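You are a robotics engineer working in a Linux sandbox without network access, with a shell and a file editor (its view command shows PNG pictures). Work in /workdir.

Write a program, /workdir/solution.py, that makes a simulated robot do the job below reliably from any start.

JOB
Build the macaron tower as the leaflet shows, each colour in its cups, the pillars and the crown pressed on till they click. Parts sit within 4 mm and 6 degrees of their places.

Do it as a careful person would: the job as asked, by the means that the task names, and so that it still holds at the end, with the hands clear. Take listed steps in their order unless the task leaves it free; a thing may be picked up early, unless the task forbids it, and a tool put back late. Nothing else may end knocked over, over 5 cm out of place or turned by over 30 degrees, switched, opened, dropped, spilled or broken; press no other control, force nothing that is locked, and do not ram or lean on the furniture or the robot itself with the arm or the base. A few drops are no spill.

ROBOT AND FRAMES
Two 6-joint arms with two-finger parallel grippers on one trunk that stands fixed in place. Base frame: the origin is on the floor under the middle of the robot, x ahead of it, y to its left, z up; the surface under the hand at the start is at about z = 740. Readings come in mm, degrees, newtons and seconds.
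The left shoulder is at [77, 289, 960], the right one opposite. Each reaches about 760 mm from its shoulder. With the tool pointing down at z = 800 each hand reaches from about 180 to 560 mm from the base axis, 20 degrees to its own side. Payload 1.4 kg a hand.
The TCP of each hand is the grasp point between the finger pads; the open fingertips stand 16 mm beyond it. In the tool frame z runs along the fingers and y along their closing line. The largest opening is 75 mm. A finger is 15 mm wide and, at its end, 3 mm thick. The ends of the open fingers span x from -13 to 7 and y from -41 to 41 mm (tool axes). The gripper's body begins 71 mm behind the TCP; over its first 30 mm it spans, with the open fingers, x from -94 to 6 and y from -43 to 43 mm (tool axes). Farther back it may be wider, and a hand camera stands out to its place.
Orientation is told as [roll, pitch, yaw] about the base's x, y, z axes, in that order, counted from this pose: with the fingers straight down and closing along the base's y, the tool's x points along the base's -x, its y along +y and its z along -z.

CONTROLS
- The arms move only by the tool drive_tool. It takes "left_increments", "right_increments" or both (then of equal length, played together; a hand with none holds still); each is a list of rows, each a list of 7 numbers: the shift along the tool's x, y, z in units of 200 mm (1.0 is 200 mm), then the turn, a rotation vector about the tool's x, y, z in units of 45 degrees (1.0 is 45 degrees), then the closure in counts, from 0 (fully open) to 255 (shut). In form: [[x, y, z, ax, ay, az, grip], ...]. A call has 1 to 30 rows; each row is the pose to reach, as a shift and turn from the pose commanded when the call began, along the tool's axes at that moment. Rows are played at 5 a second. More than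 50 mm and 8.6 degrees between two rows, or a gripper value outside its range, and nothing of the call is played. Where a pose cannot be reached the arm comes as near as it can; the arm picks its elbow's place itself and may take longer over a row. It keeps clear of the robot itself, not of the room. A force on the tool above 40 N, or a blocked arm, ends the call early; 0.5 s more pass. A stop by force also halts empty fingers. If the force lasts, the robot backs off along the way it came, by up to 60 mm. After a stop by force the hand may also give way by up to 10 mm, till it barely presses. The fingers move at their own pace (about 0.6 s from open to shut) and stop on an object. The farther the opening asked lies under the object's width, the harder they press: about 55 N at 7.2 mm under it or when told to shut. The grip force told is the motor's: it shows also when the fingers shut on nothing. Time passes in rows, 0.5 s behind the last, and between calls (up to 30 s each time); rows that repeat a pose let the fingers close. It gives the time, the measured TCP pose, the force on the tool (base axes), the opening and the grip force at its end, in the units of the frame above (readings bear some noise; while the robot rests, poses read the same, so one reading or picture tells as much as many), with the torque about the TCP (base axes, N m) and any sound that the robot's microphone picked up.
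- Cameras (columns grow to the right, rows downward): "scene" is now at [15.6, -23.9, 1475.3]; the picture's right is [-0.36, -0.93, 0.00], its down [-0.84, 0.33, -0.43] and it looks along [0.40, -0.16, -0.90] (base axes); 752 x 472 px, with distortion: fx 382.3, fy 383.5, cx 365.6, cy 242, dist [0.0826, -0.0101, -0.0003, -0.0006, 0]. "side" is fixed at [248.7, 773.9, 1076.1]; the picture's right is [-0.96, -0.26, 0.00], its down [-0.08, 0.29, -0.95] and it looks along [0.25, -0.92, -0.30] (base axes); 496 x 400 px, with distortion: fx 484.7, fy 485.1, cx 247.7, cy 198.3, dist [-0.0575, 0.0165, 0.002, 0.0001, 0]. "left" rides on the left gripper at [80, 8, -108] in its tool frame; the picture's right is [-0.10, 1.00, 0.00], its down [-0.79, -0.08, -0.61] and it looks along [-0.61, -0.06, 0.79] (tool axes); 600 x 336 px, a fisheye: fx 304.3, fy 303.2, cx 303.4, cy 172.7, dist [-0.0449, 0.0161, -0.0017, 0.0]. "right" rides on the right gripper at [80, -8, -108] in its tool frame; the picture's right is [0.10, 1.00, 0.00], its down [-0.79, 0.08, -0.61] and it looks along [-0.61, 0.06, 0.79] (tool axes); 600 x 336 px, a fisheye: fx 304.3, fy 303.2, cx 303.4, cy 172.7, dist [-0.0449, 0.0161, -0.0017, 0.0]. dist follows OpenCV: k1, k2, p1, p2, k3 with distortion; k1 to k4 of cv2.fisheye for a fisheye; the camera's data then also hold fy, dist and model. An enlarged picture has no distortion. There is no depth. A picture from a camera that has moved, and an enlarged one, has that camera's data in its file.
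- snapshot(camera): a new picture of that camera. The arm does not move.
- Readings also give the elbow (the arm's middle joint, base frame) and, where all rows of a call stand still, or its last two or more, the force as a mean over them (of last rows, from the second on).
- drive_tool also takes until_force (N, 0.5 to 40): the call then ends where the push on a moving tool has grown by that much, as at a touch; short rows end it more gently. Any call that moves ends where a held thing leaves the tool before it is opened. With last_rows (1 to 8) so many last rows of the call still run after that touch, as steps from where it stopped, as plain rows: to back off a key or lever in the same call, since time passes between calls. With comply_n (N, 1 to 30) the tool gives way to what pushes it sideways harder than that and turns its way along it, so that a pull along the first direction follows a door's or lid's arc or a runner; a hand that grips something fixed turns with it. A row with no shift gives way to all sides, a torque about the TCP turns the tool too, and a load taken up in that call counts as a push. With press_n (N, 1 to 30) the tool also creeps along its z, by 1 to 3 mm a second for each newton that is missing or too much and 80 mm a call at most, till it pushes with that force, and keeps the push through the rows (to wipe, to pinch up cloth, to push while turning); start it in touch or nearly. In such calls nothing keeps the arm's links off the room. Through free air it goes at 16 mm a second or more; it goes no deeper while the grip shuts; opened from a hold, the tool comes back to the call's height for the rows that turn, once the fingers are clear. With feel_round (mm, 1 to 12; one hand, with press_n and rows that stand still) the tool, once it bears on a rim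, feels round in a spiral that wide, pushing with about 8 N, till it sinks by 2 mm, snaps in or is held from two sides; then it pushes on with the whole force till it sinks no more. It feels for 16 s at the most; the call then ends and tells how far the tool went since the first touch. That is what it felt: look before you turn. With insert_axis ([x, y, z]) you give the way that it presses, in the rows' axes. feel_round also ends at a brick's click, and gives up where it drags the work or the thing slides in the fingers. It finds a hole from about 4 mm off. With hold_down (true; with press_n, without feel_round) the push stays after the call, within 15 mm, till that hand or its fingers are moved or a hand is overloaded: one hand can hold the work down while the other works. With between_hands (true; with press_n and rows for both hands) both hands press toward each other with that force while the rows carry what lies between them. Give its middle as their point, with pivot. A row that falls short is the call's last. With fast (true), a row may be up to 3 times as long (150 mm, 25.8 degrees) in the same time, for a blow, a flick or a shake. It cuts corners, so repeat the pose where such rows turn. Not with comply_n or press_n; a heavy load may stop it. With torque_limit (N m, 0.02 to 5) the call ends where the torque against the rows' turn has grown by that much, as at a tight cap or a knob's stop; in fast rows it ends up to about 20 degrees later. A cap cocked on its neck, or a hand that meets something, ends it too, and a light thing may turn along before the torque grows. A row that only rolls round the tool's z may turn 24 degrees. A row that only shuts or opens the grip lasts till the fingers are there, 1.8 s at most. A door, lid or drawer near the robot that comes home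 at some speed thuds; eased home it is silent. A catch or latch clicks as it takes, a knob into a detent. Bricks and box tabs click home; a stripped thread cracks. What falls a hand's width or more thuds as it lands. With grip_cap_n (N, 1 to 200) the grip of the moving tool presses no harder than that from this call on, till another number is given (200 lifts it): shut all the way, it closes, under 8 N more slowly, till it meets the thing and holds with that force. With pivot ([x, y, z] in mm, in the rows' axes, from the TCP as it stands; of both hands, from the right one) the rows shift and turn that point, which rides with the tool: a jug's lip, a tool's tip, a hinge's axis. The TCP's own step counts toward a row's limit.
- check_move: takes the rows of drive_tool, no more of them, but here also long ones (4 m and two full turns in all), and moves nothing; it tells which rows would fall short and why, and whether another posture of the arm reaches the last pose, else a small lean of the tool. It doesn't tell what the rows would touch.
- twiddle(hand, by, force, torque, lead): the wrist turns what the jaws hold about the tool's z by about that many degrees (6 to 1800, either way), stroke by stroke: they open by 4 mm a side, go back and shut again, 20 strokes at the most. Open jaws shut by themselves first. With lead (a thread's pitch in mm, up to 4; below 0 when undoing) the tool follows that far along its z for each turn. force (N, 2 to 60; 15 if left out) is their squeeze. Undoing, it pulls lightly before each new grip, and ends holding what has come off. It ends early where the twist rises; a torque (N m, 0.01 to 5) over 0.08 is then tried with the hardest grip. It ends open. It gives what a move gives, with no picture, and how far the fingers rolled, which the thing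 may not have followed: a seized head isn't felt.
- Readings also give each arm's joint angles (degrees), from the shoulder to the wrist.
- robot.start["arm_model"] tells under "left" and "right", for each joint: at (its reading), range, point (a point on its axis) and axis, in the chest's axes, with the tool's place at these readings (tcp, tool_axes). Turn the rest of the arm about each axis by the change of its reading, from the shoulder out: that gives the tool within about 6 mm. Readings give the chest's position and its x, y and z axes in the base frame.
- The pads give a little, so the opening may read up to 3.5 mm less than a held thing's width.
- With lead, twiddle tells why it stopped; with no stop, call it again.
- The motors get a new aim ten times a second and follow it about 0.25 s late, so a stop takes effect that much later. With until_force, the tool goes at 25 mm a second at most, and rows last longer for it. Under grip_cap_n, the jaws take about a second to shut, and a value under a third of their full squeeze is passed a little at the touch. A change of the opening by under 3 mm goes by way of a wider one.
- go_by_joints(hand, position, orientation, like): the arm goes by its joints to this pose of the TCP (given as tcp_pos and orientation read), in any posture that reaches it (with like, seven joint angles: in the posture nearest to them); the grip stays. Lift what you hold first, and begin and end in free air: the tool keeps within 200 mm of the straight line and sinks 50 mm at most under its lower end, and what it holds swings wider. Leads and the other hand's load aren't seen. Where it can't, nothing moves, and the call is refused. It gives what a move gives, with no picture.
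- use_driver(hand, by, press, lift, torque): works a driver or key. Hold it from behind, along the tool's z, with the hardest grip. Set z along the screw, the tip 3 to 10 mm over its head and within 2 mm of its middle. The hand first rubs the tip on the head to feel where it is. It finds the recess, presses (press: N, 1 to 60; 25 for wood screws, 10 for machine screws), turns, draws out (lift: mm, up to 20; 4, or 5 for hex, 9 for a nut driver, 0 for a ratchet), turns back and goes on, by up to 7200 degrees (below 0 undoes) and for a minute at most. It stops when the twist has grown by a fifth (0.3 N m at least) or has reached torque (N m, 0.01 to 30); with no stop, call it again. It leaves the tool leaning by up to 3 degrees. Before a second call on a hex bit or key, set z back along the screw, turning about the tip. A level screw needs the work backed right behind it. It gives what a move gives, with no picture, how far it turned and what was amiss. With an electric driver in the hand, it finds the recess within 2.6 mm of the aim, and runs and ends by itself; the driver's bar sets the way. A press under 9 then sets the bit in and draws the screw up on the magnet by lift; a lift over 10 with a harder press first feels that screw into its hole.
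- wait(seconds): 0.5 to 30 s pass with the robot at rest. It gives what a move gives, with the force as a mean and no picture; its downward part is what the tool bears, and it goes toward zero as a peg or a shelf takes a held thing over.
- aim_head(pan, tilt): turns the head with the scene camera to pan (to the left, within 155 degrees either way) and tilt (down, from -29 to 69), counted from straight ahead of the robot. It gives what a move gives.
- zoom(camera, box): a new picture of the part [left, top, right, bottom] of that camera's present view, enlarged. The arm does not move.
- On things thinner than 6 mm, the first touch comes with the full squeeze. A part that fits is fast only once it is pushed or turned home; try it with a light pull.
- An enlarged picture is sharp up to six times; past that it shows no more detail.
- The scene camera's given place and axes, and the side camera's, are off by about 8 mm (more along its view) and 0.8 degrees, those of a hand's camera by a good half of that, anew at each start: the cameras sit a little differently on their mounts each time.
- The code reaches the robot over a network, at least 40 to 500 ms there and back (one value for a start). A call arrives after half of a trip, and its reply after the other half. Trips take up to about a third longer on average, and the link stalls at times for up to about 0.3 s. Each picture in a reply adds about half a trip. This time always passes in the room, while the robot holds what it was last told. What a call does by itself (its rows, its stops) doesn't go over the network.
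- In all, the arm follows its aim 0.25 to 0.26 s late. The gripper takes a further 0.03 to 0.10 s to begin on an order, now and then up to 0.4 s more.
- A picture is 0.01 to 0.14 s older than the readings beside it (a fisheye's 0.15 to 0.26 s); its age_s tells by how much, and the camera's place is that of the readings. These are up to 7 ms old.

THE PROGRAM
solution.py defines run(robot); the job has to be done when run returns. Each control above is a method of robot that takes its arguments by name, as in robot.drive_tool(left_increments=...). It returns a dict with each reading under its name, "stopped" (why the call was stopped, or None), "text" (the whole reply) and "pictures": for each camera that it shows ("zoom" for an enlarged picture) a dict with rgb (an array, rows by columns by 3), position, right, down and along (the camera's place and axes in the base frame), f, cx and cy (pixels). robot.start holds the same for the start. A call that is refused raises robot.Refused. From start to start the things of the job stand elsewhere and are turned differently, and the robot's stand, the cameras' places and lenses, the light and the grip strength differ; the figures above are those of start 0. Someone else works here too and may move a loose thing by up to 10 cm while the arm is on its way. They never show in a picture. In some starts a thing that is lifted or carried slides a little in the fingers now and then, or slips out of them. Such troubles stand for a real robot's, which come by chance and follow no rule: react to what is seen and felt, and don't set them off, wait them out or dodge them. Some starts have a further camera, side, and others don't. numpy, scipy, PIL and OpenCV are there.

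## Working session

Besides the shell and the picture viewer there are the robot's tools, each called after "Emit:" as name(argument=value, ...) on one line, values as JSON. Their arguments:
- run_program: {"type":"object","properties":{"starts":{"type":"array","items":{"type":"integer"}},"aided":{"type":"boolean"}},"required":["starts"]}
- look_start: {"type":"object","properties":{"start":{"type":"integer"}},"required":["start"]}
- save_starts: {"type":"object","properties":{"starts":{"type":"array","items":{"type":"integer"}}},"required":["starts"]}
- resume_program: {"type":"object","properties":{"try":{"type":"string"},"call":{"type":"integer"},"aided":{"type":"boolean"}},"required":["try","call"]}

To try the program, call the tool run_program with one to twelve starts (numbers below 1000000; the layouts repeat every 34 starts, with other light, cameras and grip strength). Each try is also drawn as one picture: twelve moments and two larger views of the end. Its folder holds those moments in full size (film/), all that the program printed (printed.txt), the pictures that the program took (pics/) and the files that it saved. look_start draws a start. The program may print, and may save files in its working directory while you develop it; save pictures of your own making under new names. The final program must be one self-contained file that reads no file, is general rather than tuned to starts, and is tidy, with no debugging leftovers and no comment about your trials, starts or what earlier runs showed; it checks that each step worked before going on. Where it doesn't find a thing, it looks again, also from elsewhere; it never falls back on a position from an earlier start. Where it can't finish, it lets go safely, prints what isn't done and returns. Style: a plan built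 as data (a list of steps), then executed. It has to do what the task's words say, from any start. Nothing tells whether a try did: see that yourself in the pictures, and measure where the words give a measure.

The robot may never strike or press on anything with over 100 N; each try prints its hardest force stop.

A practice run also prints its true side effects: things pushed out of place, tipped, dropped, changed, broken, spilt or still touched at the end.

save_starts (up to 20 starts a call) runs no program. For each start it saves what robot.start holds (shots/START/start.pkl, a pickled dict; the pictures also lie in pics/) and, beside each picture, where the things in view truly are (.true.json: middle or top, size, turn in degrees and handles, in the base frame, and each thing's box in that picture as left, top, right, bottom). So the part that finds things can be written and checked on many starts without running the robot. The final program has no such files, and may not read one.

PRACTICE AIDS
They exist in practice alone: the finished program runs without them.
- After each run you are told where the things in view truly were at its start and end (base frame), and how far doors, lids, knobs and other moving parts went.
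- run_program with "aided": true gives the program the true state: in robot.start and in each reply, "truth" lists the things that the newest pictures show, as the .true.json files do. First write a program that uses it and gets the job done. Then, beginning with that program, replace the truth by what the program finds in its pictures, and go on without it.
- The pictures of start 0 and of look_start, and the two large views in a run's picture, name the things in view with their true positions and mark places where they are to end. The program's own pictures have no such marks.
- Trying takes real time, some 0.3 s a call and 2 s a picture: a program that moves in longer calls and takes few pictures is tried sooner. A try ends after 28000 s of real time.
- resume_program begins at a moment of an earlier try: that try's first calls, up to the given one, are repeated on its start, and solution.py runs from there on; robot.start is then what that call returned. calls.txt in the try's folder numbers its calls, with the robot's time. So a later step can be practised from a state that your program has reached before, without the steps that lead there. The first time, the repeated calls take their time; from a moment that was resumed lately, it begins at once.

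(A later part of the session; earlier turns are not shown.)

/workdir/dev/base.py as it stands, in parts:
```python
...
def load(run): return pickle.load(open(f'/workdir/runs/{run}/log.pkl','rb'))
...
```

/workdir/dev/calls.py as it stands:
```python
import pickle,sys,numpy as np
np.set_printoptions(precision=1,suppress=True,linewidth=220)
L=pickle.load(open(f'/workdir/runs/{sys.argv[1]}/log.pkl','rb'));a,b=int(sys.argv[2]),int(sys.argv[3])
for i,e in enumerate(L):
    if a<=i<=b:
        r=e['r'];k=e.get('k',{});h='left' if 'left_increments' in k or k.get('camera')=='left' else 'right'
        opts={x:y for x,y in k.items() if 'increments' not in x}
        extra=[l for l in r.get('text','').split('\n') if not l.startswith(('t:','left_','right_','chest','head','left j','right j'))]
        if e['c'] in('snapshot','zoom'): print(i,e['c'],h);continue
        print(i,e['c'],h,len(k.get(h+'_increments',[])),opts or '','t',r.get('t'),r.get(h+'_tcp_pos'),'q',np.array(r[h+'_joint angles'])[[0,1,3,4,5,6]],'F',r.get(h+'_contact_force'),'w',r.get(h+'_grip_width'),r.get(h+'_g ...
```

Emit:
run_program(starts=[31,0,14], aided=true)

```text
start 31: the program ran to its end; ended at 507 s after 265 calls; force stops 0; side effects: none; picture: runs/017_start31/film.png
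truly, at the start (base frame, mm): tower base middle [289.0, -247.0, 762.0], turned 179.0 degrees; large tier middle [303.0, -618.0, 751.0], turned -102.0 degrees; small tier middle [515.0, -674.0, 751.0], turned 20.0 degrees; pink display macaron middle [187.0, -77.0, 755.0], turned 77.0 degrees; yellow display macaron middle [360.0, 227.0, 753.0], turned -170.0 degrees; pink display macaron middle [385.0, 45.0, 757.0], turned -90.0 degrees; yellow display macaron middle [512.0, 227.0, 753.0], turned 72.0 degrees; pink display macaron middle [285.0, -20.0, 757.0], turned -159.0 degrees; yellow display macaron middle [603.0, 214.0, 753.0], turned -123.0 degrees; green display macaron middle [432.0, -45.0, 757.0], turned -3.0 degrees; brown display macaron middle [626.0, -1.0, 753.0], turned 41.0 degrees; green display macaron middle [542.0, 102.0, 757.0], turned -107.0 degrees; brown display macaron middle [230.0, 129.0, 757.0], turned -159.0 degrees; purple display macaron middle [344.0, 105.0, 757.0], turned -95.0 degrees; purple display macaron middle [267.0, 208.0, 753.0], turned -156.0 degrees; purple display macaron middle [426.0, -132.0, 753.0], turned -93.0 degrees
truly, at the end (base frame, mm): tower base middle [289.0, -247.0, 762.0], turned 179.0 degrees; large tier middle [289.0, -247.0, 833.0], turned 3.0 degrees; small tier middle [515.0, -674.0, 751.0], turned 20.0 degrees; pink display macaron middle [322.0, -307.0, 771.0], turned 76.0 degrees; yellow display macaron middle [354.0, -250.0, 772.0], turned 143.0 degrees; pink display macaron middle [216.0, -244.0, 773.0], turned -121.0 degrees; yellow display macaron middle [253.0, -190.0, 772.0], turned 117.0 degrees; pink display macaron middle [323.0, -190.0, 772.0], turned -178.0 degrees; yellow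 display macaron middle [252.0, -307.0, 772.0], turned -168.0 degrees; green display macaron middle [324.0, -208.0, 840.0], turned 81.0 degrees; brown display macaron middle [288.0, -172.0, 847.0], turned 133.0 degrees; green display macaron middle [539.0, 95.0, 757.0], turned -108.0 degrees; brown display macaron middle [250.0, -217.0, 841.0], turned -57.0 degrees; purple display macaron middle [342.0, 102.0, 757.0], turned -96.0 degrees; purple display macaron middle [267.0, 208.0, 753.0], turned -156.0 degrees; purple display macaron middle [426.0, -132.0, 753.0], turned -93.0 degrees
EXC IndexError('list index out of range')
calls 266 wall 700 in robot 670

start 0: the program ran to its end; ended at 294 s after 150 calls; force stops 0; side effects: none; picture: runs/017_start0/film.png
truly, at the start (base frame, mm): tower base middle [411.0, -205.0, 762.0], turned -93.0 degrees; large tier middle [350.0, -520.0, 751.0], turned -10.0 degrees; small tier middle [588.0, -599.0, 751.0], turned 65.0 degrees; pink display macaron middle [358.0, 138.0, 757.0], turned -20.0 degrees; yellow display macaron middle [569.0, 234.0, 753.0], turned 107.0 degrees; pink display macaron middle [660.0, 197.0, 753.0], turned 171.0 degrees; yellow display macaron middle [402.0, 30.0, 757.0], turned -178.0 degrees; pink display macaron middle [438.0, -53.0, 753.0], turned 47.0 degrees; yellow display macaron middle [687.0, 12.0, 753.0], turned -34.0 degrees; green display macaron middle [424.0, 90.0, 757.0], turned -164.0 degrees; brown display macaron middle [354.0, 276.0, 753.0], turned 60.0 degrees; green display macaron middle [675.0, 103.0, 753.0], turned -19.0 degrees; brown display macaron middle [264.0, -95.0, 753.0], turned 61.0 degrees; purple display macaron middle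 [271.0, 276.0, 753.0], turned 70.0 degrees; purple display macaron middle [534.0, 23.0, 757.0], turned 132.0 degrees; purple display macaron middle [536.0, 118.0, 757.0], turned 45.0 degrees
truly, at the end (base frame, mm): tower base middle [411.0, -205.0, 762.0], turned -93.0 degrees; large tier middle [350.0, -520.0, 751.0], turned -10.0 degrees; small tier middle [588.0, -599.0, 751.0], turned 65.0 degrees; pink display macaron middle [469.0, -175.0, 772.0], turned -65.0 degrees; yellow display macaron middle [413.0, -137.0, 771.0], turned 118.0 degrees; pink display macaron middle [660.0, 197.0, 753.0], turned 171.0 degrees; yellow display macaron middle [469.0, -242.0, 771.0], turned 106.0 degrees; pink display macaron middle [406.0, -273.0, 771.0], turned 30.0 degrees; yellow display macaron middle [464.0, -244.0, 797.0], turned -68.0 degrees; green display macaron middle [424.0, 90.0, 757.0], turned -164.0 degrees; brown display macaron middle [354.0, 276.0, 753.0], turned 60.0 degrees; green display macaron middle [675.0, 103.0, 753.0], turned -19.0 degrees; brown display macaron middle [264.0, -95.0, 753.0], turned 61.0 degrees; purple display macaron middle [271.0, 276.0, 753.0], turned 70.0 degrees; purple display macaron middle [534.0, 23.0, 757.0], turned 132.0 degrees; purple display macaron middle [536.0, 118.0, 757.0], turned 45.0 degrees
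EXC IndexError('list index out of range')
calls 151 wall 388 in robot 362

start 14: the program ran to its end; ended at 244 s after 108 calls; force stops 0; side effects: none; picture: runs/017_start14/film.png
truly, at the start (base frame, mm): tower base middle [317.0, -274.0, 762.0], turned -92.0 degrees; large tier middle [225.0, -527.0, 751.0], turned -80.0 degrees; small tier middle [434.0, -693.0, 751.0], turned 167.0 degrees; pink display macaron middle [197.0, 207.0, 753.0], turned 173.0 degrees; yellow display macaron middle [210.0, -17.0, 757.0], turned 89.0 degrees; pink display macaron middle [265.0, 227.0, 753.0], turned 30.0 degrees; yellow display macaron middle [388.0, -115.0, 753.0], turned 116.0 degrees; pink display macaron middle [535.0, 115.0, 755.0], turned -102.0 degrees; yellow display macaron middle [548.0, 210.0, 753.0], turned -1.0 degrees; green display macaron middle [311.0, 66.0, 757.0], turned -162.0 degrees; brown display macaron middle [493.0, 51.0, 757.0], turned 172.0 degrees; green display macaron middle [401.0, 218.0, 753.0], turned 24.0 degrees; brown display macaron middle [232.0, -124.0, 753.0], turned 83.0 degrees; purple display macaron middle [383.0, -1.0, 757.0], turned -65.0 degrees; purple display macaron middle [290.0, -28.0, 757.0], turned 52.0 degrees; purple display macaron middle [308.0, -122.0, 753.0], turned -43.0 degrees
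truly, at the end (base frame, mm): tower base middle [317.0, -274.0, 762.0], turned -92.0 degrees; large tier middle [225.0, -527.0, 751.0], turned -80.0 degrees; small tier middle [434.0, -693.0, 751.0], turned 167.0 degrees; pink display macaron middle [197.0, 207.0, 753.0], turned 173.0 degrees; yellow display macaron middle [210.0, -17.0, 757.0], turned 89.0 degrees; pink display macaron middle [265.0, 227.0, 753.0], turned 30.0 degrees; yellow display macaron middle [373.0, -311.0, 772.0], turned 112.0 degrees; pink display macaron middle [314.0, -341.0, 771.0], turned -99.0 degrees; yellow display macaron middle [548.0, 210.0, 753.0], turned -1.0 degrees; green display macaron middle [311.0, 66.0, 757.0], turned -162.0 degrees; brown display macaron middle [493.0, 51.0, 757.0], turned 172.0 degrees; green display macaron middle [401.0, 218.0, 753.0], turned 24.0 degrees; brown display macaron middle [232.0, -124.0, 753.0], turned 83.0 degrees; purple display macaron middle [383.0, -1.0, 757.0], turned -65.0 degrees; purple display macaron middle [290.0, -28.0, 757.0], turned 52.0 degrees; purple display macaron middle [308.0, -122.0, 753.0], turned -43.0 degrees
EXC Trouble('the right hand was stopped: a row fell short')
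calls 109 wall 303 in robot 279
```

```bash
cd /workdir; grep -v '^ \|^Trace' runs/017_start31/notes.txt | cut -c1-170 | sed 's/  */ /g' | head -150
```

```text
[47] STEP 0 ('fill', 'pink', 'base', 0) t 86.9
[47] take pink [179.2 -75. 742. ] right lean 0 cost 3.6 -> [ 314.5 -304.9 758.2]
[51] located pink [-1.3 1.2 0.1 0. ]
[54] settled 0 [-1. -0.2 -0.7]
[55] touch [ 0. -0.8 -0.2 -0. 0. 0.1] F [-1.3 0. 1. ]
[57] held w 40.6 off [0. 0. 0.2]
[59] load [-7. 0.4 -3.4 0.3 -8.5 0.7]
[59] tower base [2.5 0.6 1.6 0. ] 
[60] settled 0 [ 0.7 0.5 -0.3]
[61] touch [ 0.5 -0. 0.5 0.1 0.2 0. ] F [ 0.3 -0.1 2.4]
[64] located pink [-0.8 -0.7 -0.1 -0.2]
[64] tower base [-0.1 -0.6 0.5 -0.1] 
[64] VERDICT pink [-0.2 0.1 -0. -0. ]
[64] STEP 1 ('fill', 'yellow', 'base', 60) t 138.0
[64] take yellow [351.9 230.3 740.4] right lean 30 cost 7.4 -> [ 351.4 -246.4 760.2]
[66] MOVED yellow [592.9 217.1 739. ] [602.5 221.5 739. ]
[66] located yellow [-1.4 2. 2.7 0.4]
[67] settled 0 [0.1 0.2 3.4]
[68] touch [ 0.7 1. 1. 0.2 -0.1 0. ] F [ 0.3 -0.5 0.4]
[70] held w 39.3 off [-0.6 -1.1 -1. ]
[72] MOVED green [424. -41.7 743.7] [429.4 -36.2 740.9]
[72] load [-4.8 0.2 -3. -0.1 -0.5 0.8]
[72] tower base [-3.1 1. 0. -0.7] 
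[74] settled 1 [-0.2 -0.8 0.3]
[75] touch [ 1.3 0.1 1.1 0.1 -0.1 0.1] F [-2. -0.5 6.8]
[78] located yellow [-10.3 -3.1 1.9 0.1]
[78] tower base [-0.9 1.3 -0.3 -0.4] 
[78] VERDICT yellow [-8.1 -3.8 3.3 0.3]
[78] STEP 2 ('fill', 'pink', 'base', 120) t 164.9
[78] take pink [277. -17.2 743.8] right lean 0 cost 0.9 -> [ 315.1 -185.5 759.9]
[80] located pink [ 0.6 2.9 1.4 -0.1]
[81] settled 0 [0.3 1.1 0. ]
[82] touch [ 0.6 0.1 0.5 0.1 -0.1 -0.1] F [0.5 0.2 0.6]
[84] held w 40.0 off [-0.2 -0.3 -0.5]
[86] load [-1.4 0.1 -1.6 0. -0. -0. ]
[86] tower base [ 3.9 -0.8 0.7 1. ] 
[87] settled 0 [0.3 0.8 0.2]
[88] touch [-0.5 -0.2 -0.5 -0.1 0. -0. ] F [0.1 0.1 1.2]
[91] located pink [-1. -0.8 0.3 0.1]
[91] tower base [-0.4 0.2 0.4 0.2] 
[91] VERDICT pink [-0.9 -1.3 -0.6 -0. ]
[91] STEP 3 ('fill', 'yellow', 'base', 180) t 186.6
[91] take yellow [503.2 230.5 739.7] left lean 0 cost 5.0 -> [ 249.4 -184.8 760.9]
[95] MOVED yellow [602.5 221.5 739. ] [595.5 212.8 735.6]
[95] located yellow [ 0.5 -3.7 -1.1 0. ]
[96] settled 0 [-0.4 1.1 0.4]
[97] touch [0.8 0.1 1. 0. 0.1 0.1] F [0. 0.3 1.2]
[99] held w 39.8 off [-0.7 -0. -1. ]
[101] load [-3.7 -0.1 -2.6 -0.1 -2.8 0.2]
[101] tower base [-3.6 -2. -0.1 -0.4] 
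[102] settled 0 [ 0.1 -1.2 0.7]
[103] touch [-0.5 -0.3 1.4 0.2 -0.1 -0.2] F [-0.4 -1.1 2.7]
[109] located yellow [-1.6 -0.5 -1.2 0.1]
[109] tower base [0.1 2.1 0.2 0.2] 
[109] VERDICT yellow [-2. -2.7 -0. 0. ]
[109] STEP 4 ('fill', 'pink', 'base', 240) t 222.1
[109] take pink [376.8 48.1 743.7] right lean 0 cost 1.6 -> [ 211.4 -243.1 761. ]
[113] located pink [ 2.5 0.9 1.1 -0. ]
[114] settled 0 [-0.5 -0.2 -0.6]
[115] touch [-1.5 -1.8 -2.6 -0.6 0.5 -0.3] F [-2. -2.2 0. ]
[117] held w 39.9 off [1.7 0.1 2.7]
[119] load [-1. -0.2 -1.1 -0. -0.1 0. ]
[119] tower base [0. 0. 0. 0.] NOT SEEN
[120] settled 0 [ 0.3 0.2 -0.1]
[121] touch [0.3 1. 0.5 0.2 0.3 0.1] F [ 0.7 -0.2 1.8]
[124] located pink [-0.2 -0.3 -1.7 0.2]
[124] tower base [0. 0. 0. 0.] NOT SEEN
[124] VERDICT pink [ 0. 0.7 -1.2 0.3]
[124] STEP 5 ('fill', 'yellow', 'base', 300) t 253.4
[124] take yellow [595.5 212.8 735.6] left lean 20 cost 12.3 -> [355. 20. 744.]
[127] located yellow [ 0.8 -0.6 -1.1 -0.1]
[128] settled 0 [-0.6 0.6 1.5]
[129] touch [-1.4 1.4 -0.9 0. 0.1 0.2] F [-0.5 0.6 1.1]
[131] held w 39.9 off [ 1.7 -0.5 0.9]
[133] load [-0.7 -0.3 -0.5 -0.1 0.1 0.1]
[134] settled 0 [-0.8 0.9 1.2]
[135] touch [-0.8 0.4 0.7 0.1 0.1 0. ] F [-0.8 0.8 2.3]
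[137] take yellow [354.2 20.4 744.7] right lean 0 cost 0.8 -> [ 244.7 -302.4 761. ]
[140] located yellow [-1. 5.1 0.7 0.2]
[141] settled 0 [ 0.8 -0.1 1.2]
[142] touch [-0.8 0.7 1.2 0.1 -0.1 0. ] F [-0.3 -0.5 1.1]
[144] held w 39.6 off [ 0. 0. -1.2]
[146] load [-0.8 0.1 -0.8 0. -0. -0. ]
[146] tower base [ 3.9 -1.4 -1.1 0.2] 
[147] settled 0 [-1.4 -0.1 -0. ]
[148] touch [-1.3 0.2 -0.4 -0.1 0.4 0.1] F [-1.2 0. 2.7]
[151] located yellow [-3.9 -3. 3.7 0.1]
[151] tower base [0. 0. 0. 0.] NOT SEEN
[151] VERDICT yellow [-5.4 -2.9 3.3 -0. ]
[151] STEP 6 ('press', 'long pillar', 'base') t 310.2
[151] take long pillar [ 426.2 -191.5 739.8] right lean 0 cost 1.1 -> [ 283.3 -245.3 772. ]
[154] located long pillar [0.8 1.4 0.2 0.1]
[155] settled 0 [0.6 0.7 1.3]
[156] touch [-0.8 0.4 1.3 0.2 -0.1 0.1] F [-0.3 0.6 0.8]
[158] held w 24.3 off [ 0.7 0.1 -1.3]
[160] load [-1.4 -0.1 -0.5 -0. 0.1 0. ]
[160] tower base [0. 0. 0. 0.] NOT SEEN
[162] settled 1 [-0.4 0.2 -0.5]
[163] touch [1.4 1. 0.2 0. 0.1 0.1] F [0.1 0.1 0.8]
[164] touch [ 1.5 0.5 -0.9 0. 0.2 -0.3] F [0.7 0.3 0.9]
[165] >> {'press_n': 25} heard: snap at [ 283.1 -245.8 815.5] F [-1.8 1.9 23.8]
[168] located long pillar [-0.7 0.3 0.2 -0. ]
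[168] tower base [0. 0. 0. 0.] NOT SEEN
[168] VERDICT long pillar [ 1. 0.4 -3. -0.3]
[168] STEP 7 ('stack', 'large tier', 'long pillar') t 338.8
[168] take large tier [ 294.4 -617. 740.1] right lean 0 cost 0.8 -> [ 284.3 -244.9 823. ]
[171] located large tier [ 2. -0.5 1.9 -0.1]
[175] settled 3 [-1. 0.8 -1. ]
[176] touch [ 0.6 -1.8 0.6 -0.2 -0.3 -0.2] F [-0.3 0.5 0.1]
[178] held w 31.3 off [ 0.9 1.5 -0.5]
[180] load [-0.8 -0.3 -0.3 0.3 1.1 0. ]
[180] tower long pillar [0. 0. 0. 0.] NOT SEEN
[184] settled 3 [ 0.2 0. -1. ]
[185] touch [ 1.9 -0.5 0.3 -0.2 0.3 0. ] F [-0.2 0.1 -0.5]
[186] touch [ 0.6 0.4 -1.2 -0.1 0.7 -0.1] F [-1.4 0.2 0.3]
[187] touch [ 0.7 0.5 1.9 -0.2 1.1 -0.1] F [1.1 0.8 5.6]
[190] located large tier [-1.5 -0.5 0.6 0. ]
[190] tower long pillar [0. 0. 0. 0.] NOT SEEN
[190] VERDICT large tier [-1.3 -0. 2.5 -0.1]
[190] STEP 8 ('fill', 'green', 'large tier', 45) t 374.9
[190] take green [428.3 -35.2 740.3] right lean 0 cost 4.5 -> [ 333.2 -258.9 829.4]
[193] located green [-1.5 -5.6 2.9 0.2]
[195] settled 1 [1.1 1.3 1.1]
[196] touch [-0.6 -0.9 -3.2 -0.6 0.7 0. ] F [0.8 0.6 2.2]
[198] held w 41.8 off [0.9 0.1 3.3]
[200] load [-0.9 0.1 0.1 0. 0.4 0. ]
[200] tower large tier [ 0.8 -0.5 0. -0.2] 
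[202] settled 1 [1.4 0.2 0.4]
[203] touch [ 1.2 1.1 0.1 0.1 -0.5 0.3] F [-0.3 -0.7 2.2]
[206] located green [-1.6 3. -0.4 -0.1]
[206] tower large tier [-1.2 0.2 -0.1 4.8] 
[206] VERDICT green [-0.1 -0.2 -0.1 0.1]
[206] STEP 9 ('fill', 'brown', 'large tier', 135) t 404.2
[206] take brown [221.4 132.5 744.8] right lean 0 cost 4.9 -> [ 292.7 -194.2 829.3]
[208] located brown [ 0.7 0.8 1.1 -0.1]
[210] settled 1 [-0.4 0.3 -1.1]
[211] touch [-0.4 2.3 -0.3 -0. 0.1 -0. ] F [-1. -0.8 1.4]
[213] held w 39.5 off [0.4 0. 0.3]
[215] load [-0.5 0.1 -1. 0. -0. -0. ]
[215] tower large tier [ 0.4 -0.1 0.2 -0.1] 
[217] settled 1 [ 1. -0.1 -1.5]
[218] touch [ 1.3 1.4 -0.4 -0. 0.3 0.3] F [-0.1 0.7 1.3]
[225] !! TROUBLE in locate : the brown is not where it was
[225] take brown [619.1 1.8 737.3] right lean 38 cost 9.8 -> [299. 20. 744.]
[227] located brown [-0.6 2.6 2.8 0.2]
[231] settled 3 [-1.1 0.5 -0.3]
[232] touch [ 2.8 2.4 8.1 0.5 -1. 0.2] F [-2.2 -1.3 0.5]
[234] held w 39.7 off [-3.7 -2.1 -8.1]
[236] load [-1.9 0.1 -4.4 0.1 2.8 -1.5]
[239] settled 2 [-1.1 0.7 -1.3]
```

```bash
cd /workdir && python3 dev/see.py 017_start31 72 78 119 151 160 168 206 221
```

```text
(no output)
```

View /workdir/dev/t.png

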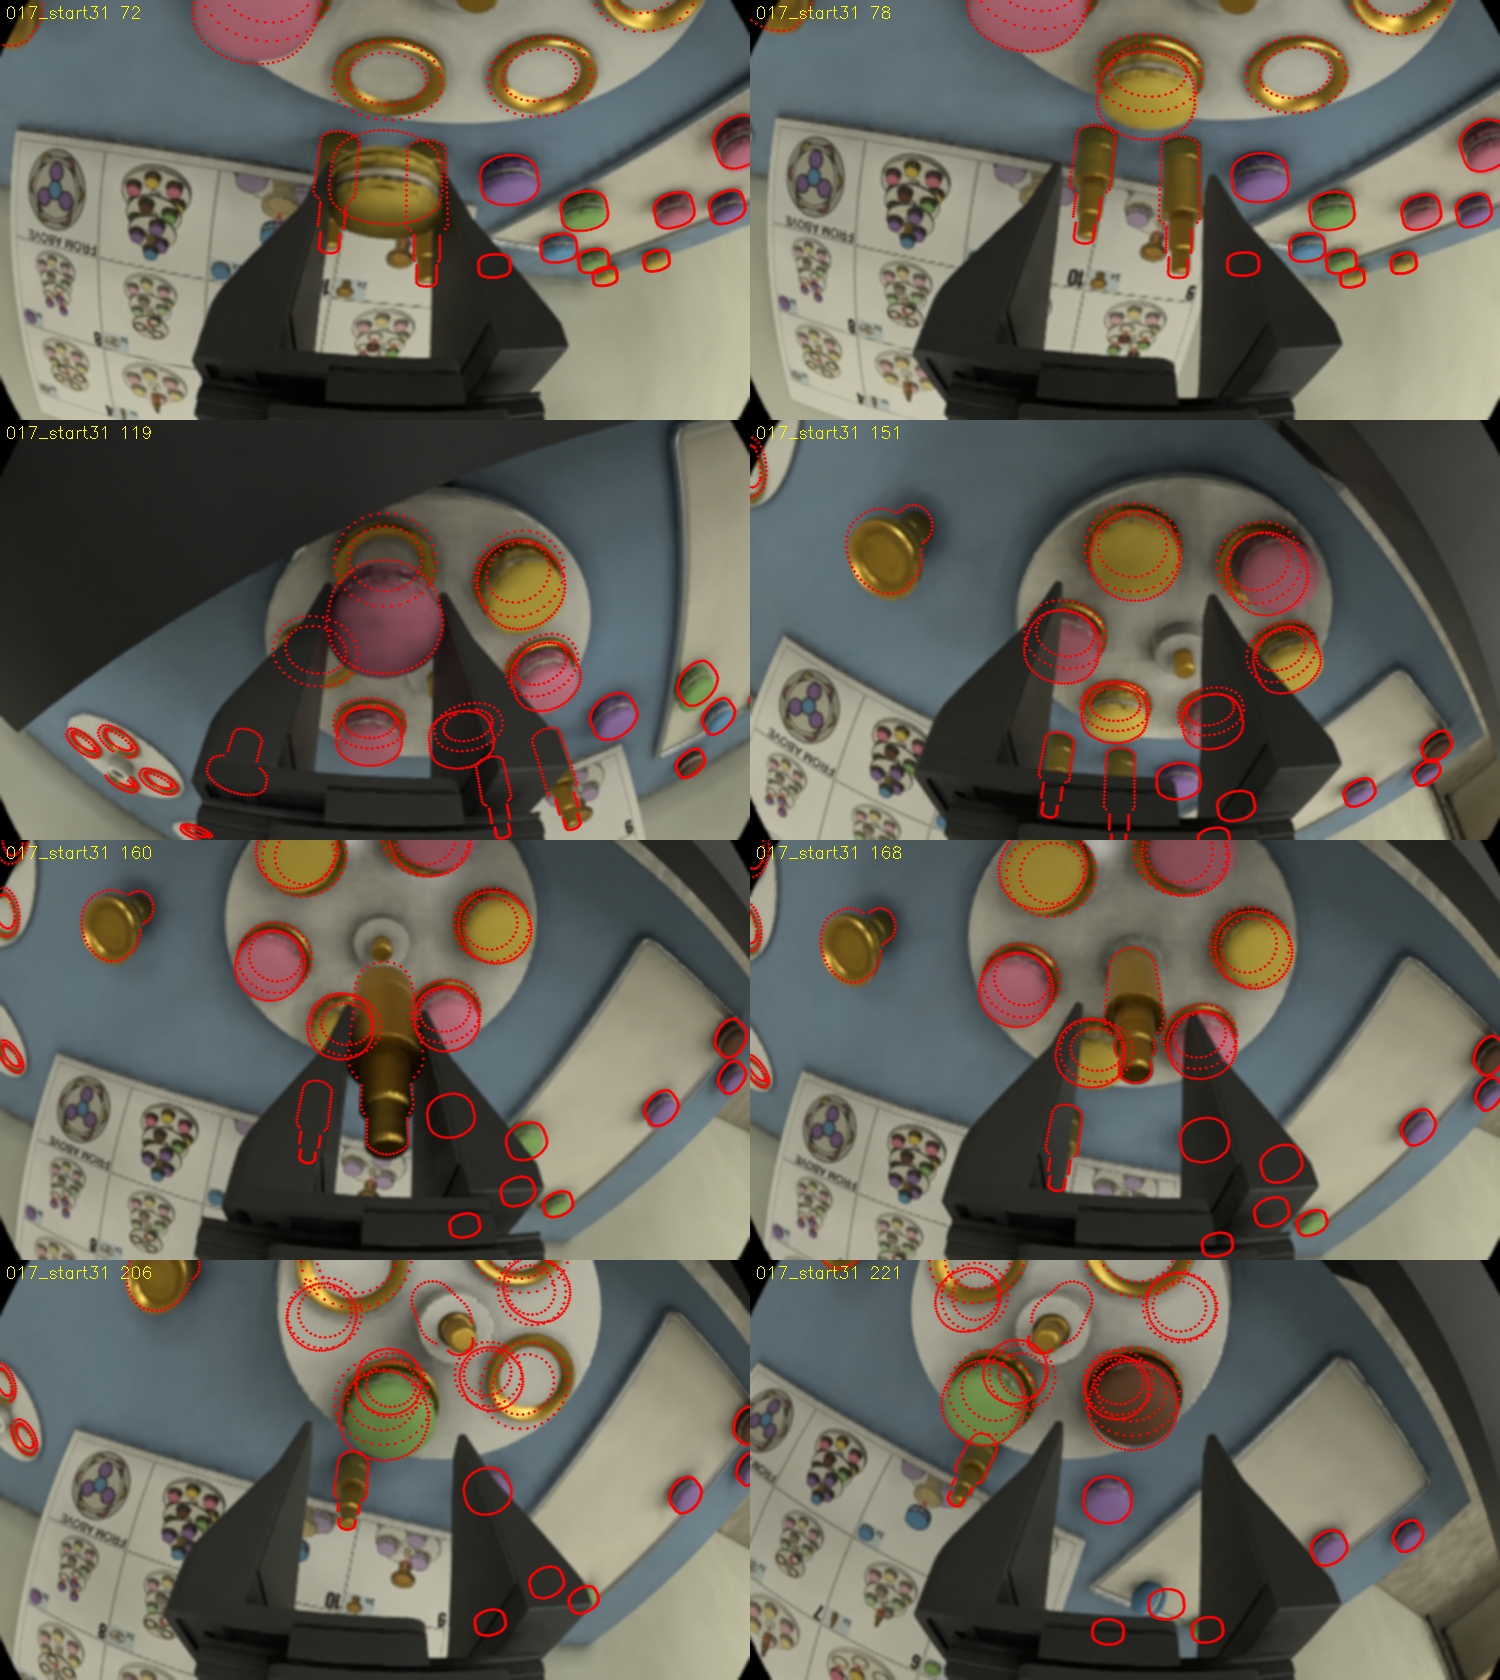

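```bash
cd /workdir && cat > dev/tr.py <<'E'
import pickle,sys
L=pickle.load(open(f'/workdir/runs/{sys.argv[1]}/log.pkl','rb'));names=sys.argv[2].split(',');a=int(sys.argv[3]) if len(sys.argv)>3 else 0;b=int(sys.argv[4]) if len(sys.argv)>4 else 10**9
t=0;last={}
for i,e in enumerate(L):
    t=e['r'].get('t') or t
    T=e['r'].get('truth') or []
    T=T['things'] if isinstance(T,dict) else T
    if a<=i<=b and e['c'] in('snapshot','zoom'):
        o=[(x['name'][:6],[int(v) for v in x['centre']],x['yaw'],x['tilt']) for x in T if any(n in x['name'] for n in names)]
        o=[x for x in o if x not in last.get('all',[])];last.setdefault('all',[]).extend(o)
        if o: print(i,'t',t,*o)
E
python3 dev/tr.py 017_start31 large,pillar,brown,green 150; grep -v '^ \|^Trace' runs/017_start31/notes.txt | cut -c1-170 | sed 's/  */ /g' | tail -n +151;  python3 dev/calls.py 017_start31 227 234 | cut -c1-200
```

```text
151 t 310.2 ('large ', [303, -618, 751], -102.0, 0) ('green ', [432, -45, 757], -3.0, 1) ('brown ', [626, -1, 753], 41.0, 0) ('green ', [542, 102, 757], -107.0, 2) ('brown ', [230, 129, 757], -159.0, 0)
180 t 359.7 ('large ', [283, -250, 886], -61.0, 1)
190 t 374.9 ('large ', [289, -247, 833], -61.0, 0)
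200 t 395.8 ('green ', [337, -263, 882], 13.0, 9) ('green ', [540, 95, 757], -108.0, 0) ('brown ', [229, 129, 757], -160.0, 0)
206 t 404.2 ('large ', [288, -248, 833], -56.0, 0) ('green ', [339, -258, 840], 17.0, 0)
215 t 421.9 ('green ', [539, 95, 757], -108.0, 0) ('brown ', [302, -196, 880], -126.0, 3)
221 t 430.4 ('large ', [289, -248, 833], -56.0, 0) ('brown ', [298, -197, 840], -125.0, 0)
236 t 458.0 ('brown ', [317, 29, 799], 71.0, 1)
244 t 471.6 ('brown ', [307, 16, 757], 70.0, 0)
252 t 485.1 ('brown ', [299, -196, 878], 41.0, 1)
261 t 499.9 ('large ', [289, -247, 833], 4.0, 0) ('green ', [324, -208, 840], 81.0, 0) ('brown ', [253, -209, 867], 106.0, 7) ('brown ', [250, -217, 841], -56.0, 8)
263 t 502.1 ('large ', [289, -247, 833], 3.0, 0) ('brown ', [288, -172, 847], 133.0, 93) ('brown ', [250, -217, 841], -57.0, 8)
[240] touch [-0.8 1.3 2.3 0.3 -0.2 0.1] F [-0.8 -0.8 2.5]
[242] take brown [298.3 21.4 746.4] right lean 0 cost 0.6 -> [ 293.2 -194.3 829.5]
[244] located brown [ 0.9 0.4 -0.7 0.1]
[247] settled 2 [-0.9 -0.4 -1.2]
[248] touch [ 1. 0.1 -0.6 0.3 0.2 -0.2] F [-0.4 -0.2 1.2]
[250] held w 39.8 off [-0.6 -0.4 0.6]
[252] load [-4.7 0.4 3.5 0.4 16. -1.9]
[252] tower large tier [-0.1 -0.1 0.1 -0. ] 
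[257] settled 4 [12.3 5.3 5.5]
[258] touch [11. 5.2 8.8 1.3 -2.4 0.1] F [-0.9 -0.1 25.2]
[265] !! TROUBLE in locate : the brown is not where it was
IndexError: list index out of range
227 snapshot right
228 drive_tool right 6  t 445.0 [621.6, 4.0, 769.9] q [29.5 74.2 40.6 26.2 93.7 -1. ] F [-3.6, -2.1, 0.7] w 54.8 0.1
229 drive_tool right 3  t 446.3 [621.8, 3.7, 766.3] q [29.6 74.  42.  24.6 94.1 -1.4] F [1.2, 0.9, -1.4] w 54.8 0.0
230 drive_tool right 4  t 447.8 [620.8, 4.5, 770.4] q [29.6 73.2 42.7 24.6 93.9 -1.1] F [2.8, 0.7, -1.8] w 54.8 0.2
231 drive_tool right 3  t 449.0 [621.2, 4.9, 775.3] q [29.6 72.4 43.3 24.4 93.9 -1. ] F [5.2, 3.1, -0.3] w 54.8 0.1
232 drive_tool right 5  t 450.7 [625.1, 6.9, 774.8] q [29.6 72.8 43.3 22.9 93.9 -1.2] F [-2.2, -1.3, 0.5] w 54.8 0.1
233 drive_tool right 1 {'grip_cap_n': 25} t 452.4 [624.5, 7.6, 771.4] q [29.6 73.5 42.4 23.4 93.6 -1.2] F [-4.2, -1.7, 0.9] w 39.7 22.2
234 drive_tool right 7  t 454.4 [622.6, 6.6, 816.5] q [29.7 69.1 40.9 29.3 93.8 -1.3] F [5.2, 2.0, -1.1] w 39.7 22.6
```

```bash
cd /workdir && for s in 0 14; do echo == $s; grep -v '^ \|^Trace' runs/017_start$s/notes.txt | grep -v 'settled\|held' | cut -c1-220 | sed 's/  */ /g' | tail -n 32; done; python3 dev/tr.py 017_start0 yellow 40
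```

```text
== 0
[90] MOVED long pillar [ 232.8 -236.8 740.2] [ 230.8 -254.8 742.4]
[90] load [-0.4 -0.1 0.6 0. 0.8 -0.1]
[92] touch [ 2.5 -2.1 3.1 -0.9 -0.8 -0.1] F [-0.5 -0.1 1.4]
[94] take yellow [357.9 -38.5 743.2] right lean 0 cost 0.4 -> [ 466. -229.5 760.6]
[97] located yellow [-3.8 2. -0.1 0.2]
[99] touch [ 0.6 0.2 0.7 0.2 -0.1 -0. ] F [ 0. -0.9 0.7]
[103] load [-7.2 0.4 5. 0.5 11.5 -2.1]
[103] tower base [-0.4 -0.1 -0.4 -0.1] 
[109] touch [ 6.6 0.9 14.4 0.3 -1.6 -0.2] F [-2.9 -0.9 19.8]
[116] located yellow [-4.8 -5.9 0.6 0.1]
[116] tower base [-0.3 0.6 0.1 0.8] 
[116] VERDICT yellow [ 2.4 -6.4 15.2 0.2]
[116] STEP 2 ('fill', 'pink', 'base', 120) t 229.3
[116] take pink [344.9 149.8 744.5] right lean 20 cost 3.8 -> [ 466.4 -160.3 760.3]
[119] located pink [-1.3 1.6 3.2 -0. ]
[121] touch [-0.3 0.5 0.8 0.1 0.1 -0.1] F [ 0.3 -0.5 -0.1]
[125] load [-2.6 -0.1 -2.5 -0. -0.2 0. ]
[125] tower base [ 0.6 -0.9 -0.1 -0.6] 
[127] touch [ 0.6 0.2 1.2 0.1 -0. -0.2] F [ 0.1 -0.1 0.9]
[130] located pink [-2. -0.4 -2.1 -0.1]
[130] tower base [-0.1 0.5 0.5 0.1] 
[130] VERDICT pink [-1.3 -0.8 -1.4 0.1]
[130] STEP 3 ('fill', 'yellow', 'base', 180) t 254.3
[130] take yellow [552.7 251.4 738.9] left lean 20 cost 8.5 -> [ 408.9 -126.1 760.7]
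[133] located yellow [ 0.2 -2.5 -2.4 0. ]
[135] touch [ 0.1 0.6 0.7 -0.1 -0.1 0.2] F [0.7 0.9 0.5]
[139] MOVED long pillar [ 230.8 -254.8 742.4] [ 227.9 -239.6 738.5]
[139] load [-1.9 -0.1 -0.9 -0. 0.7 0. ]
[139] tower base [-2.2 1.4 -1.9 -0. ] 
[142] touch [ 0.2 -0.3 2.5 -0.3 -0.2 0.1] F [-1.6 0.6 0.2]
[150] !! TROUBLE in locate : the yellow is not where it was
IndexError: list index out of range
== 14
[63] take pink [243.3 104.7 747. ] right lean 0 cost 0.3 -> [ 310. -344.4 757.9]
[68] located pink [-4.2 -6.3 -1.6 0. ]
[70] touch [ 0. -0.1 0.2 -0.1 0.1 0.2] F [-0.4 0.2 0.7]
[74] load [-1.8 -0. -2.1 -0. 0. 0. ]
[74] tower base [ 1.3 -0.6 0.7 -0.2] 
[76] touch [-0.7 0.4 0.2 0.1 0.1 -0.1] F [ 0.5 -0.1 1.8]
[79] located pink [-1. -0.3 -0.7 0.1]
[79] tower base [-0.9 -0.4 0. 0. ] 
[79] VERDICT pink [-0.9 0.6 -0.5 0.2]
[79] STEP 1 ('fill', 'yellow', 'base', 60) t 186.6
[79] take yellow [ 384.4 -117.2 738.7] right lean 0 cost 1.8 -> [ 370.4 -313.6 758.6]
[81] located yellow [0.3 0.6 0.9 0. ]
[83] touch [-0.4 -0.4 0.6 0.1 0.1 -0.3] F [-0.4 -0.3 1.1]
[87] load [-0.9 0.1 -1.4 0. -0.1 -0. ]
[87] tower base [0.3 0.2 0.3 0. ] 
[89] touch [-1.7 0.4 -0. 0. 0.2 0. ] F [-0.4 0.4 1.7]
[96] !! TROUBLE in locate : the yellow is not where it was
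[96] take yellow [205.8 -18. 744.1] right lean 10 cost 5.2 -> [ 370.7 -313.4 758.9]
[99] located yellow [ 1. 0.7 0.3 -0. ]
[101] >> {} right hand out of reach, approached as far as the arm can: row 3 (row 3: the arm would meet the robot's body; short by 4.0 mm and 0.0 degrees) at [208.5 -16.7 774.7] F [-0.4 0.3 0.5]
[101] touch [ 0.4 -0.6 6.7 -0. 0.1 -0.2] F [-0.4 0.3 0.5]
[101] !! TROUBLE in take : the right hand was stopped: a row fell short
[101] take yellow [206.9 -17.4 744.3] right lean 10 cost 4.6 -> [ 370.7 -313.4 758.9]
[103] located yellow [ 0.5 0.1 0.6 -0.1]
[105] >> {} right hand out of reach, approached as far as the arm can: row 2 (row 2: the arm would meet the robot's body; short by 6.0 mm and 1.0 degrees) at [209.5 -16.4 776.9] F [-0.3 0.5 2.2]
[105] touch [ 0.8 -0.5 8.3 -0.2 -0. -0.2] F [-0.3 0.5 2.2]
[105] !! TROUBLE in take : the right hand was stopped: a row fell short
[105] take yellow [207.4 -17.2 744.9] right lean 10 cost 4.4 -> [ 370.7 -313.4 758.9]
[107] located yellow [-0. -0.1 0.2 -0.1]
[108] >> {} right hand out of reach, approached as far as the arm can: row 1 (row 1: the arm would meet the robot's body; short by 8.0 mm and 1.0 degrees) at [208. -16.1 810.4] F [0.8 0.3 0.1]
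[108] !! TROUBLE in take : the right hand was stopped: a row fell short
<run_path>.Trouble: the right hand was stopped: a row fell short
41 t 74.5 ('yellow', [569, 234, 753], 107.0, 0) ('yellow', [402, 30, 757], -178.0, 0) ('yellow', [687, 12, 753], -34.0, 0)
68 t 141.1 ('yellow', [467, -241, 810], 106.0, 2)
73 t 148.2 ('yellow', [467, -243, 771], 105.0, 2)
90 t 181.5 ('yellow', [361, -47, 789], -35.0, 1)
97 t 198.5 ('yellow', [363, -49, 753], -35.0, 0)
103 t 209.2 ('yellow', [470, -241, 811], -65.0, 1)
112 t 222.9 ('yellow', [469, -242, 771], 106.0, 1) ('yellow', [464, -244, 797], -68.0, 1)
139 t 274.8 ('yellow', [416, -140, 813], 118.0, 1)
145 t 283.0 ('yellow', [413, -137, 771], 118.0, 1)
```

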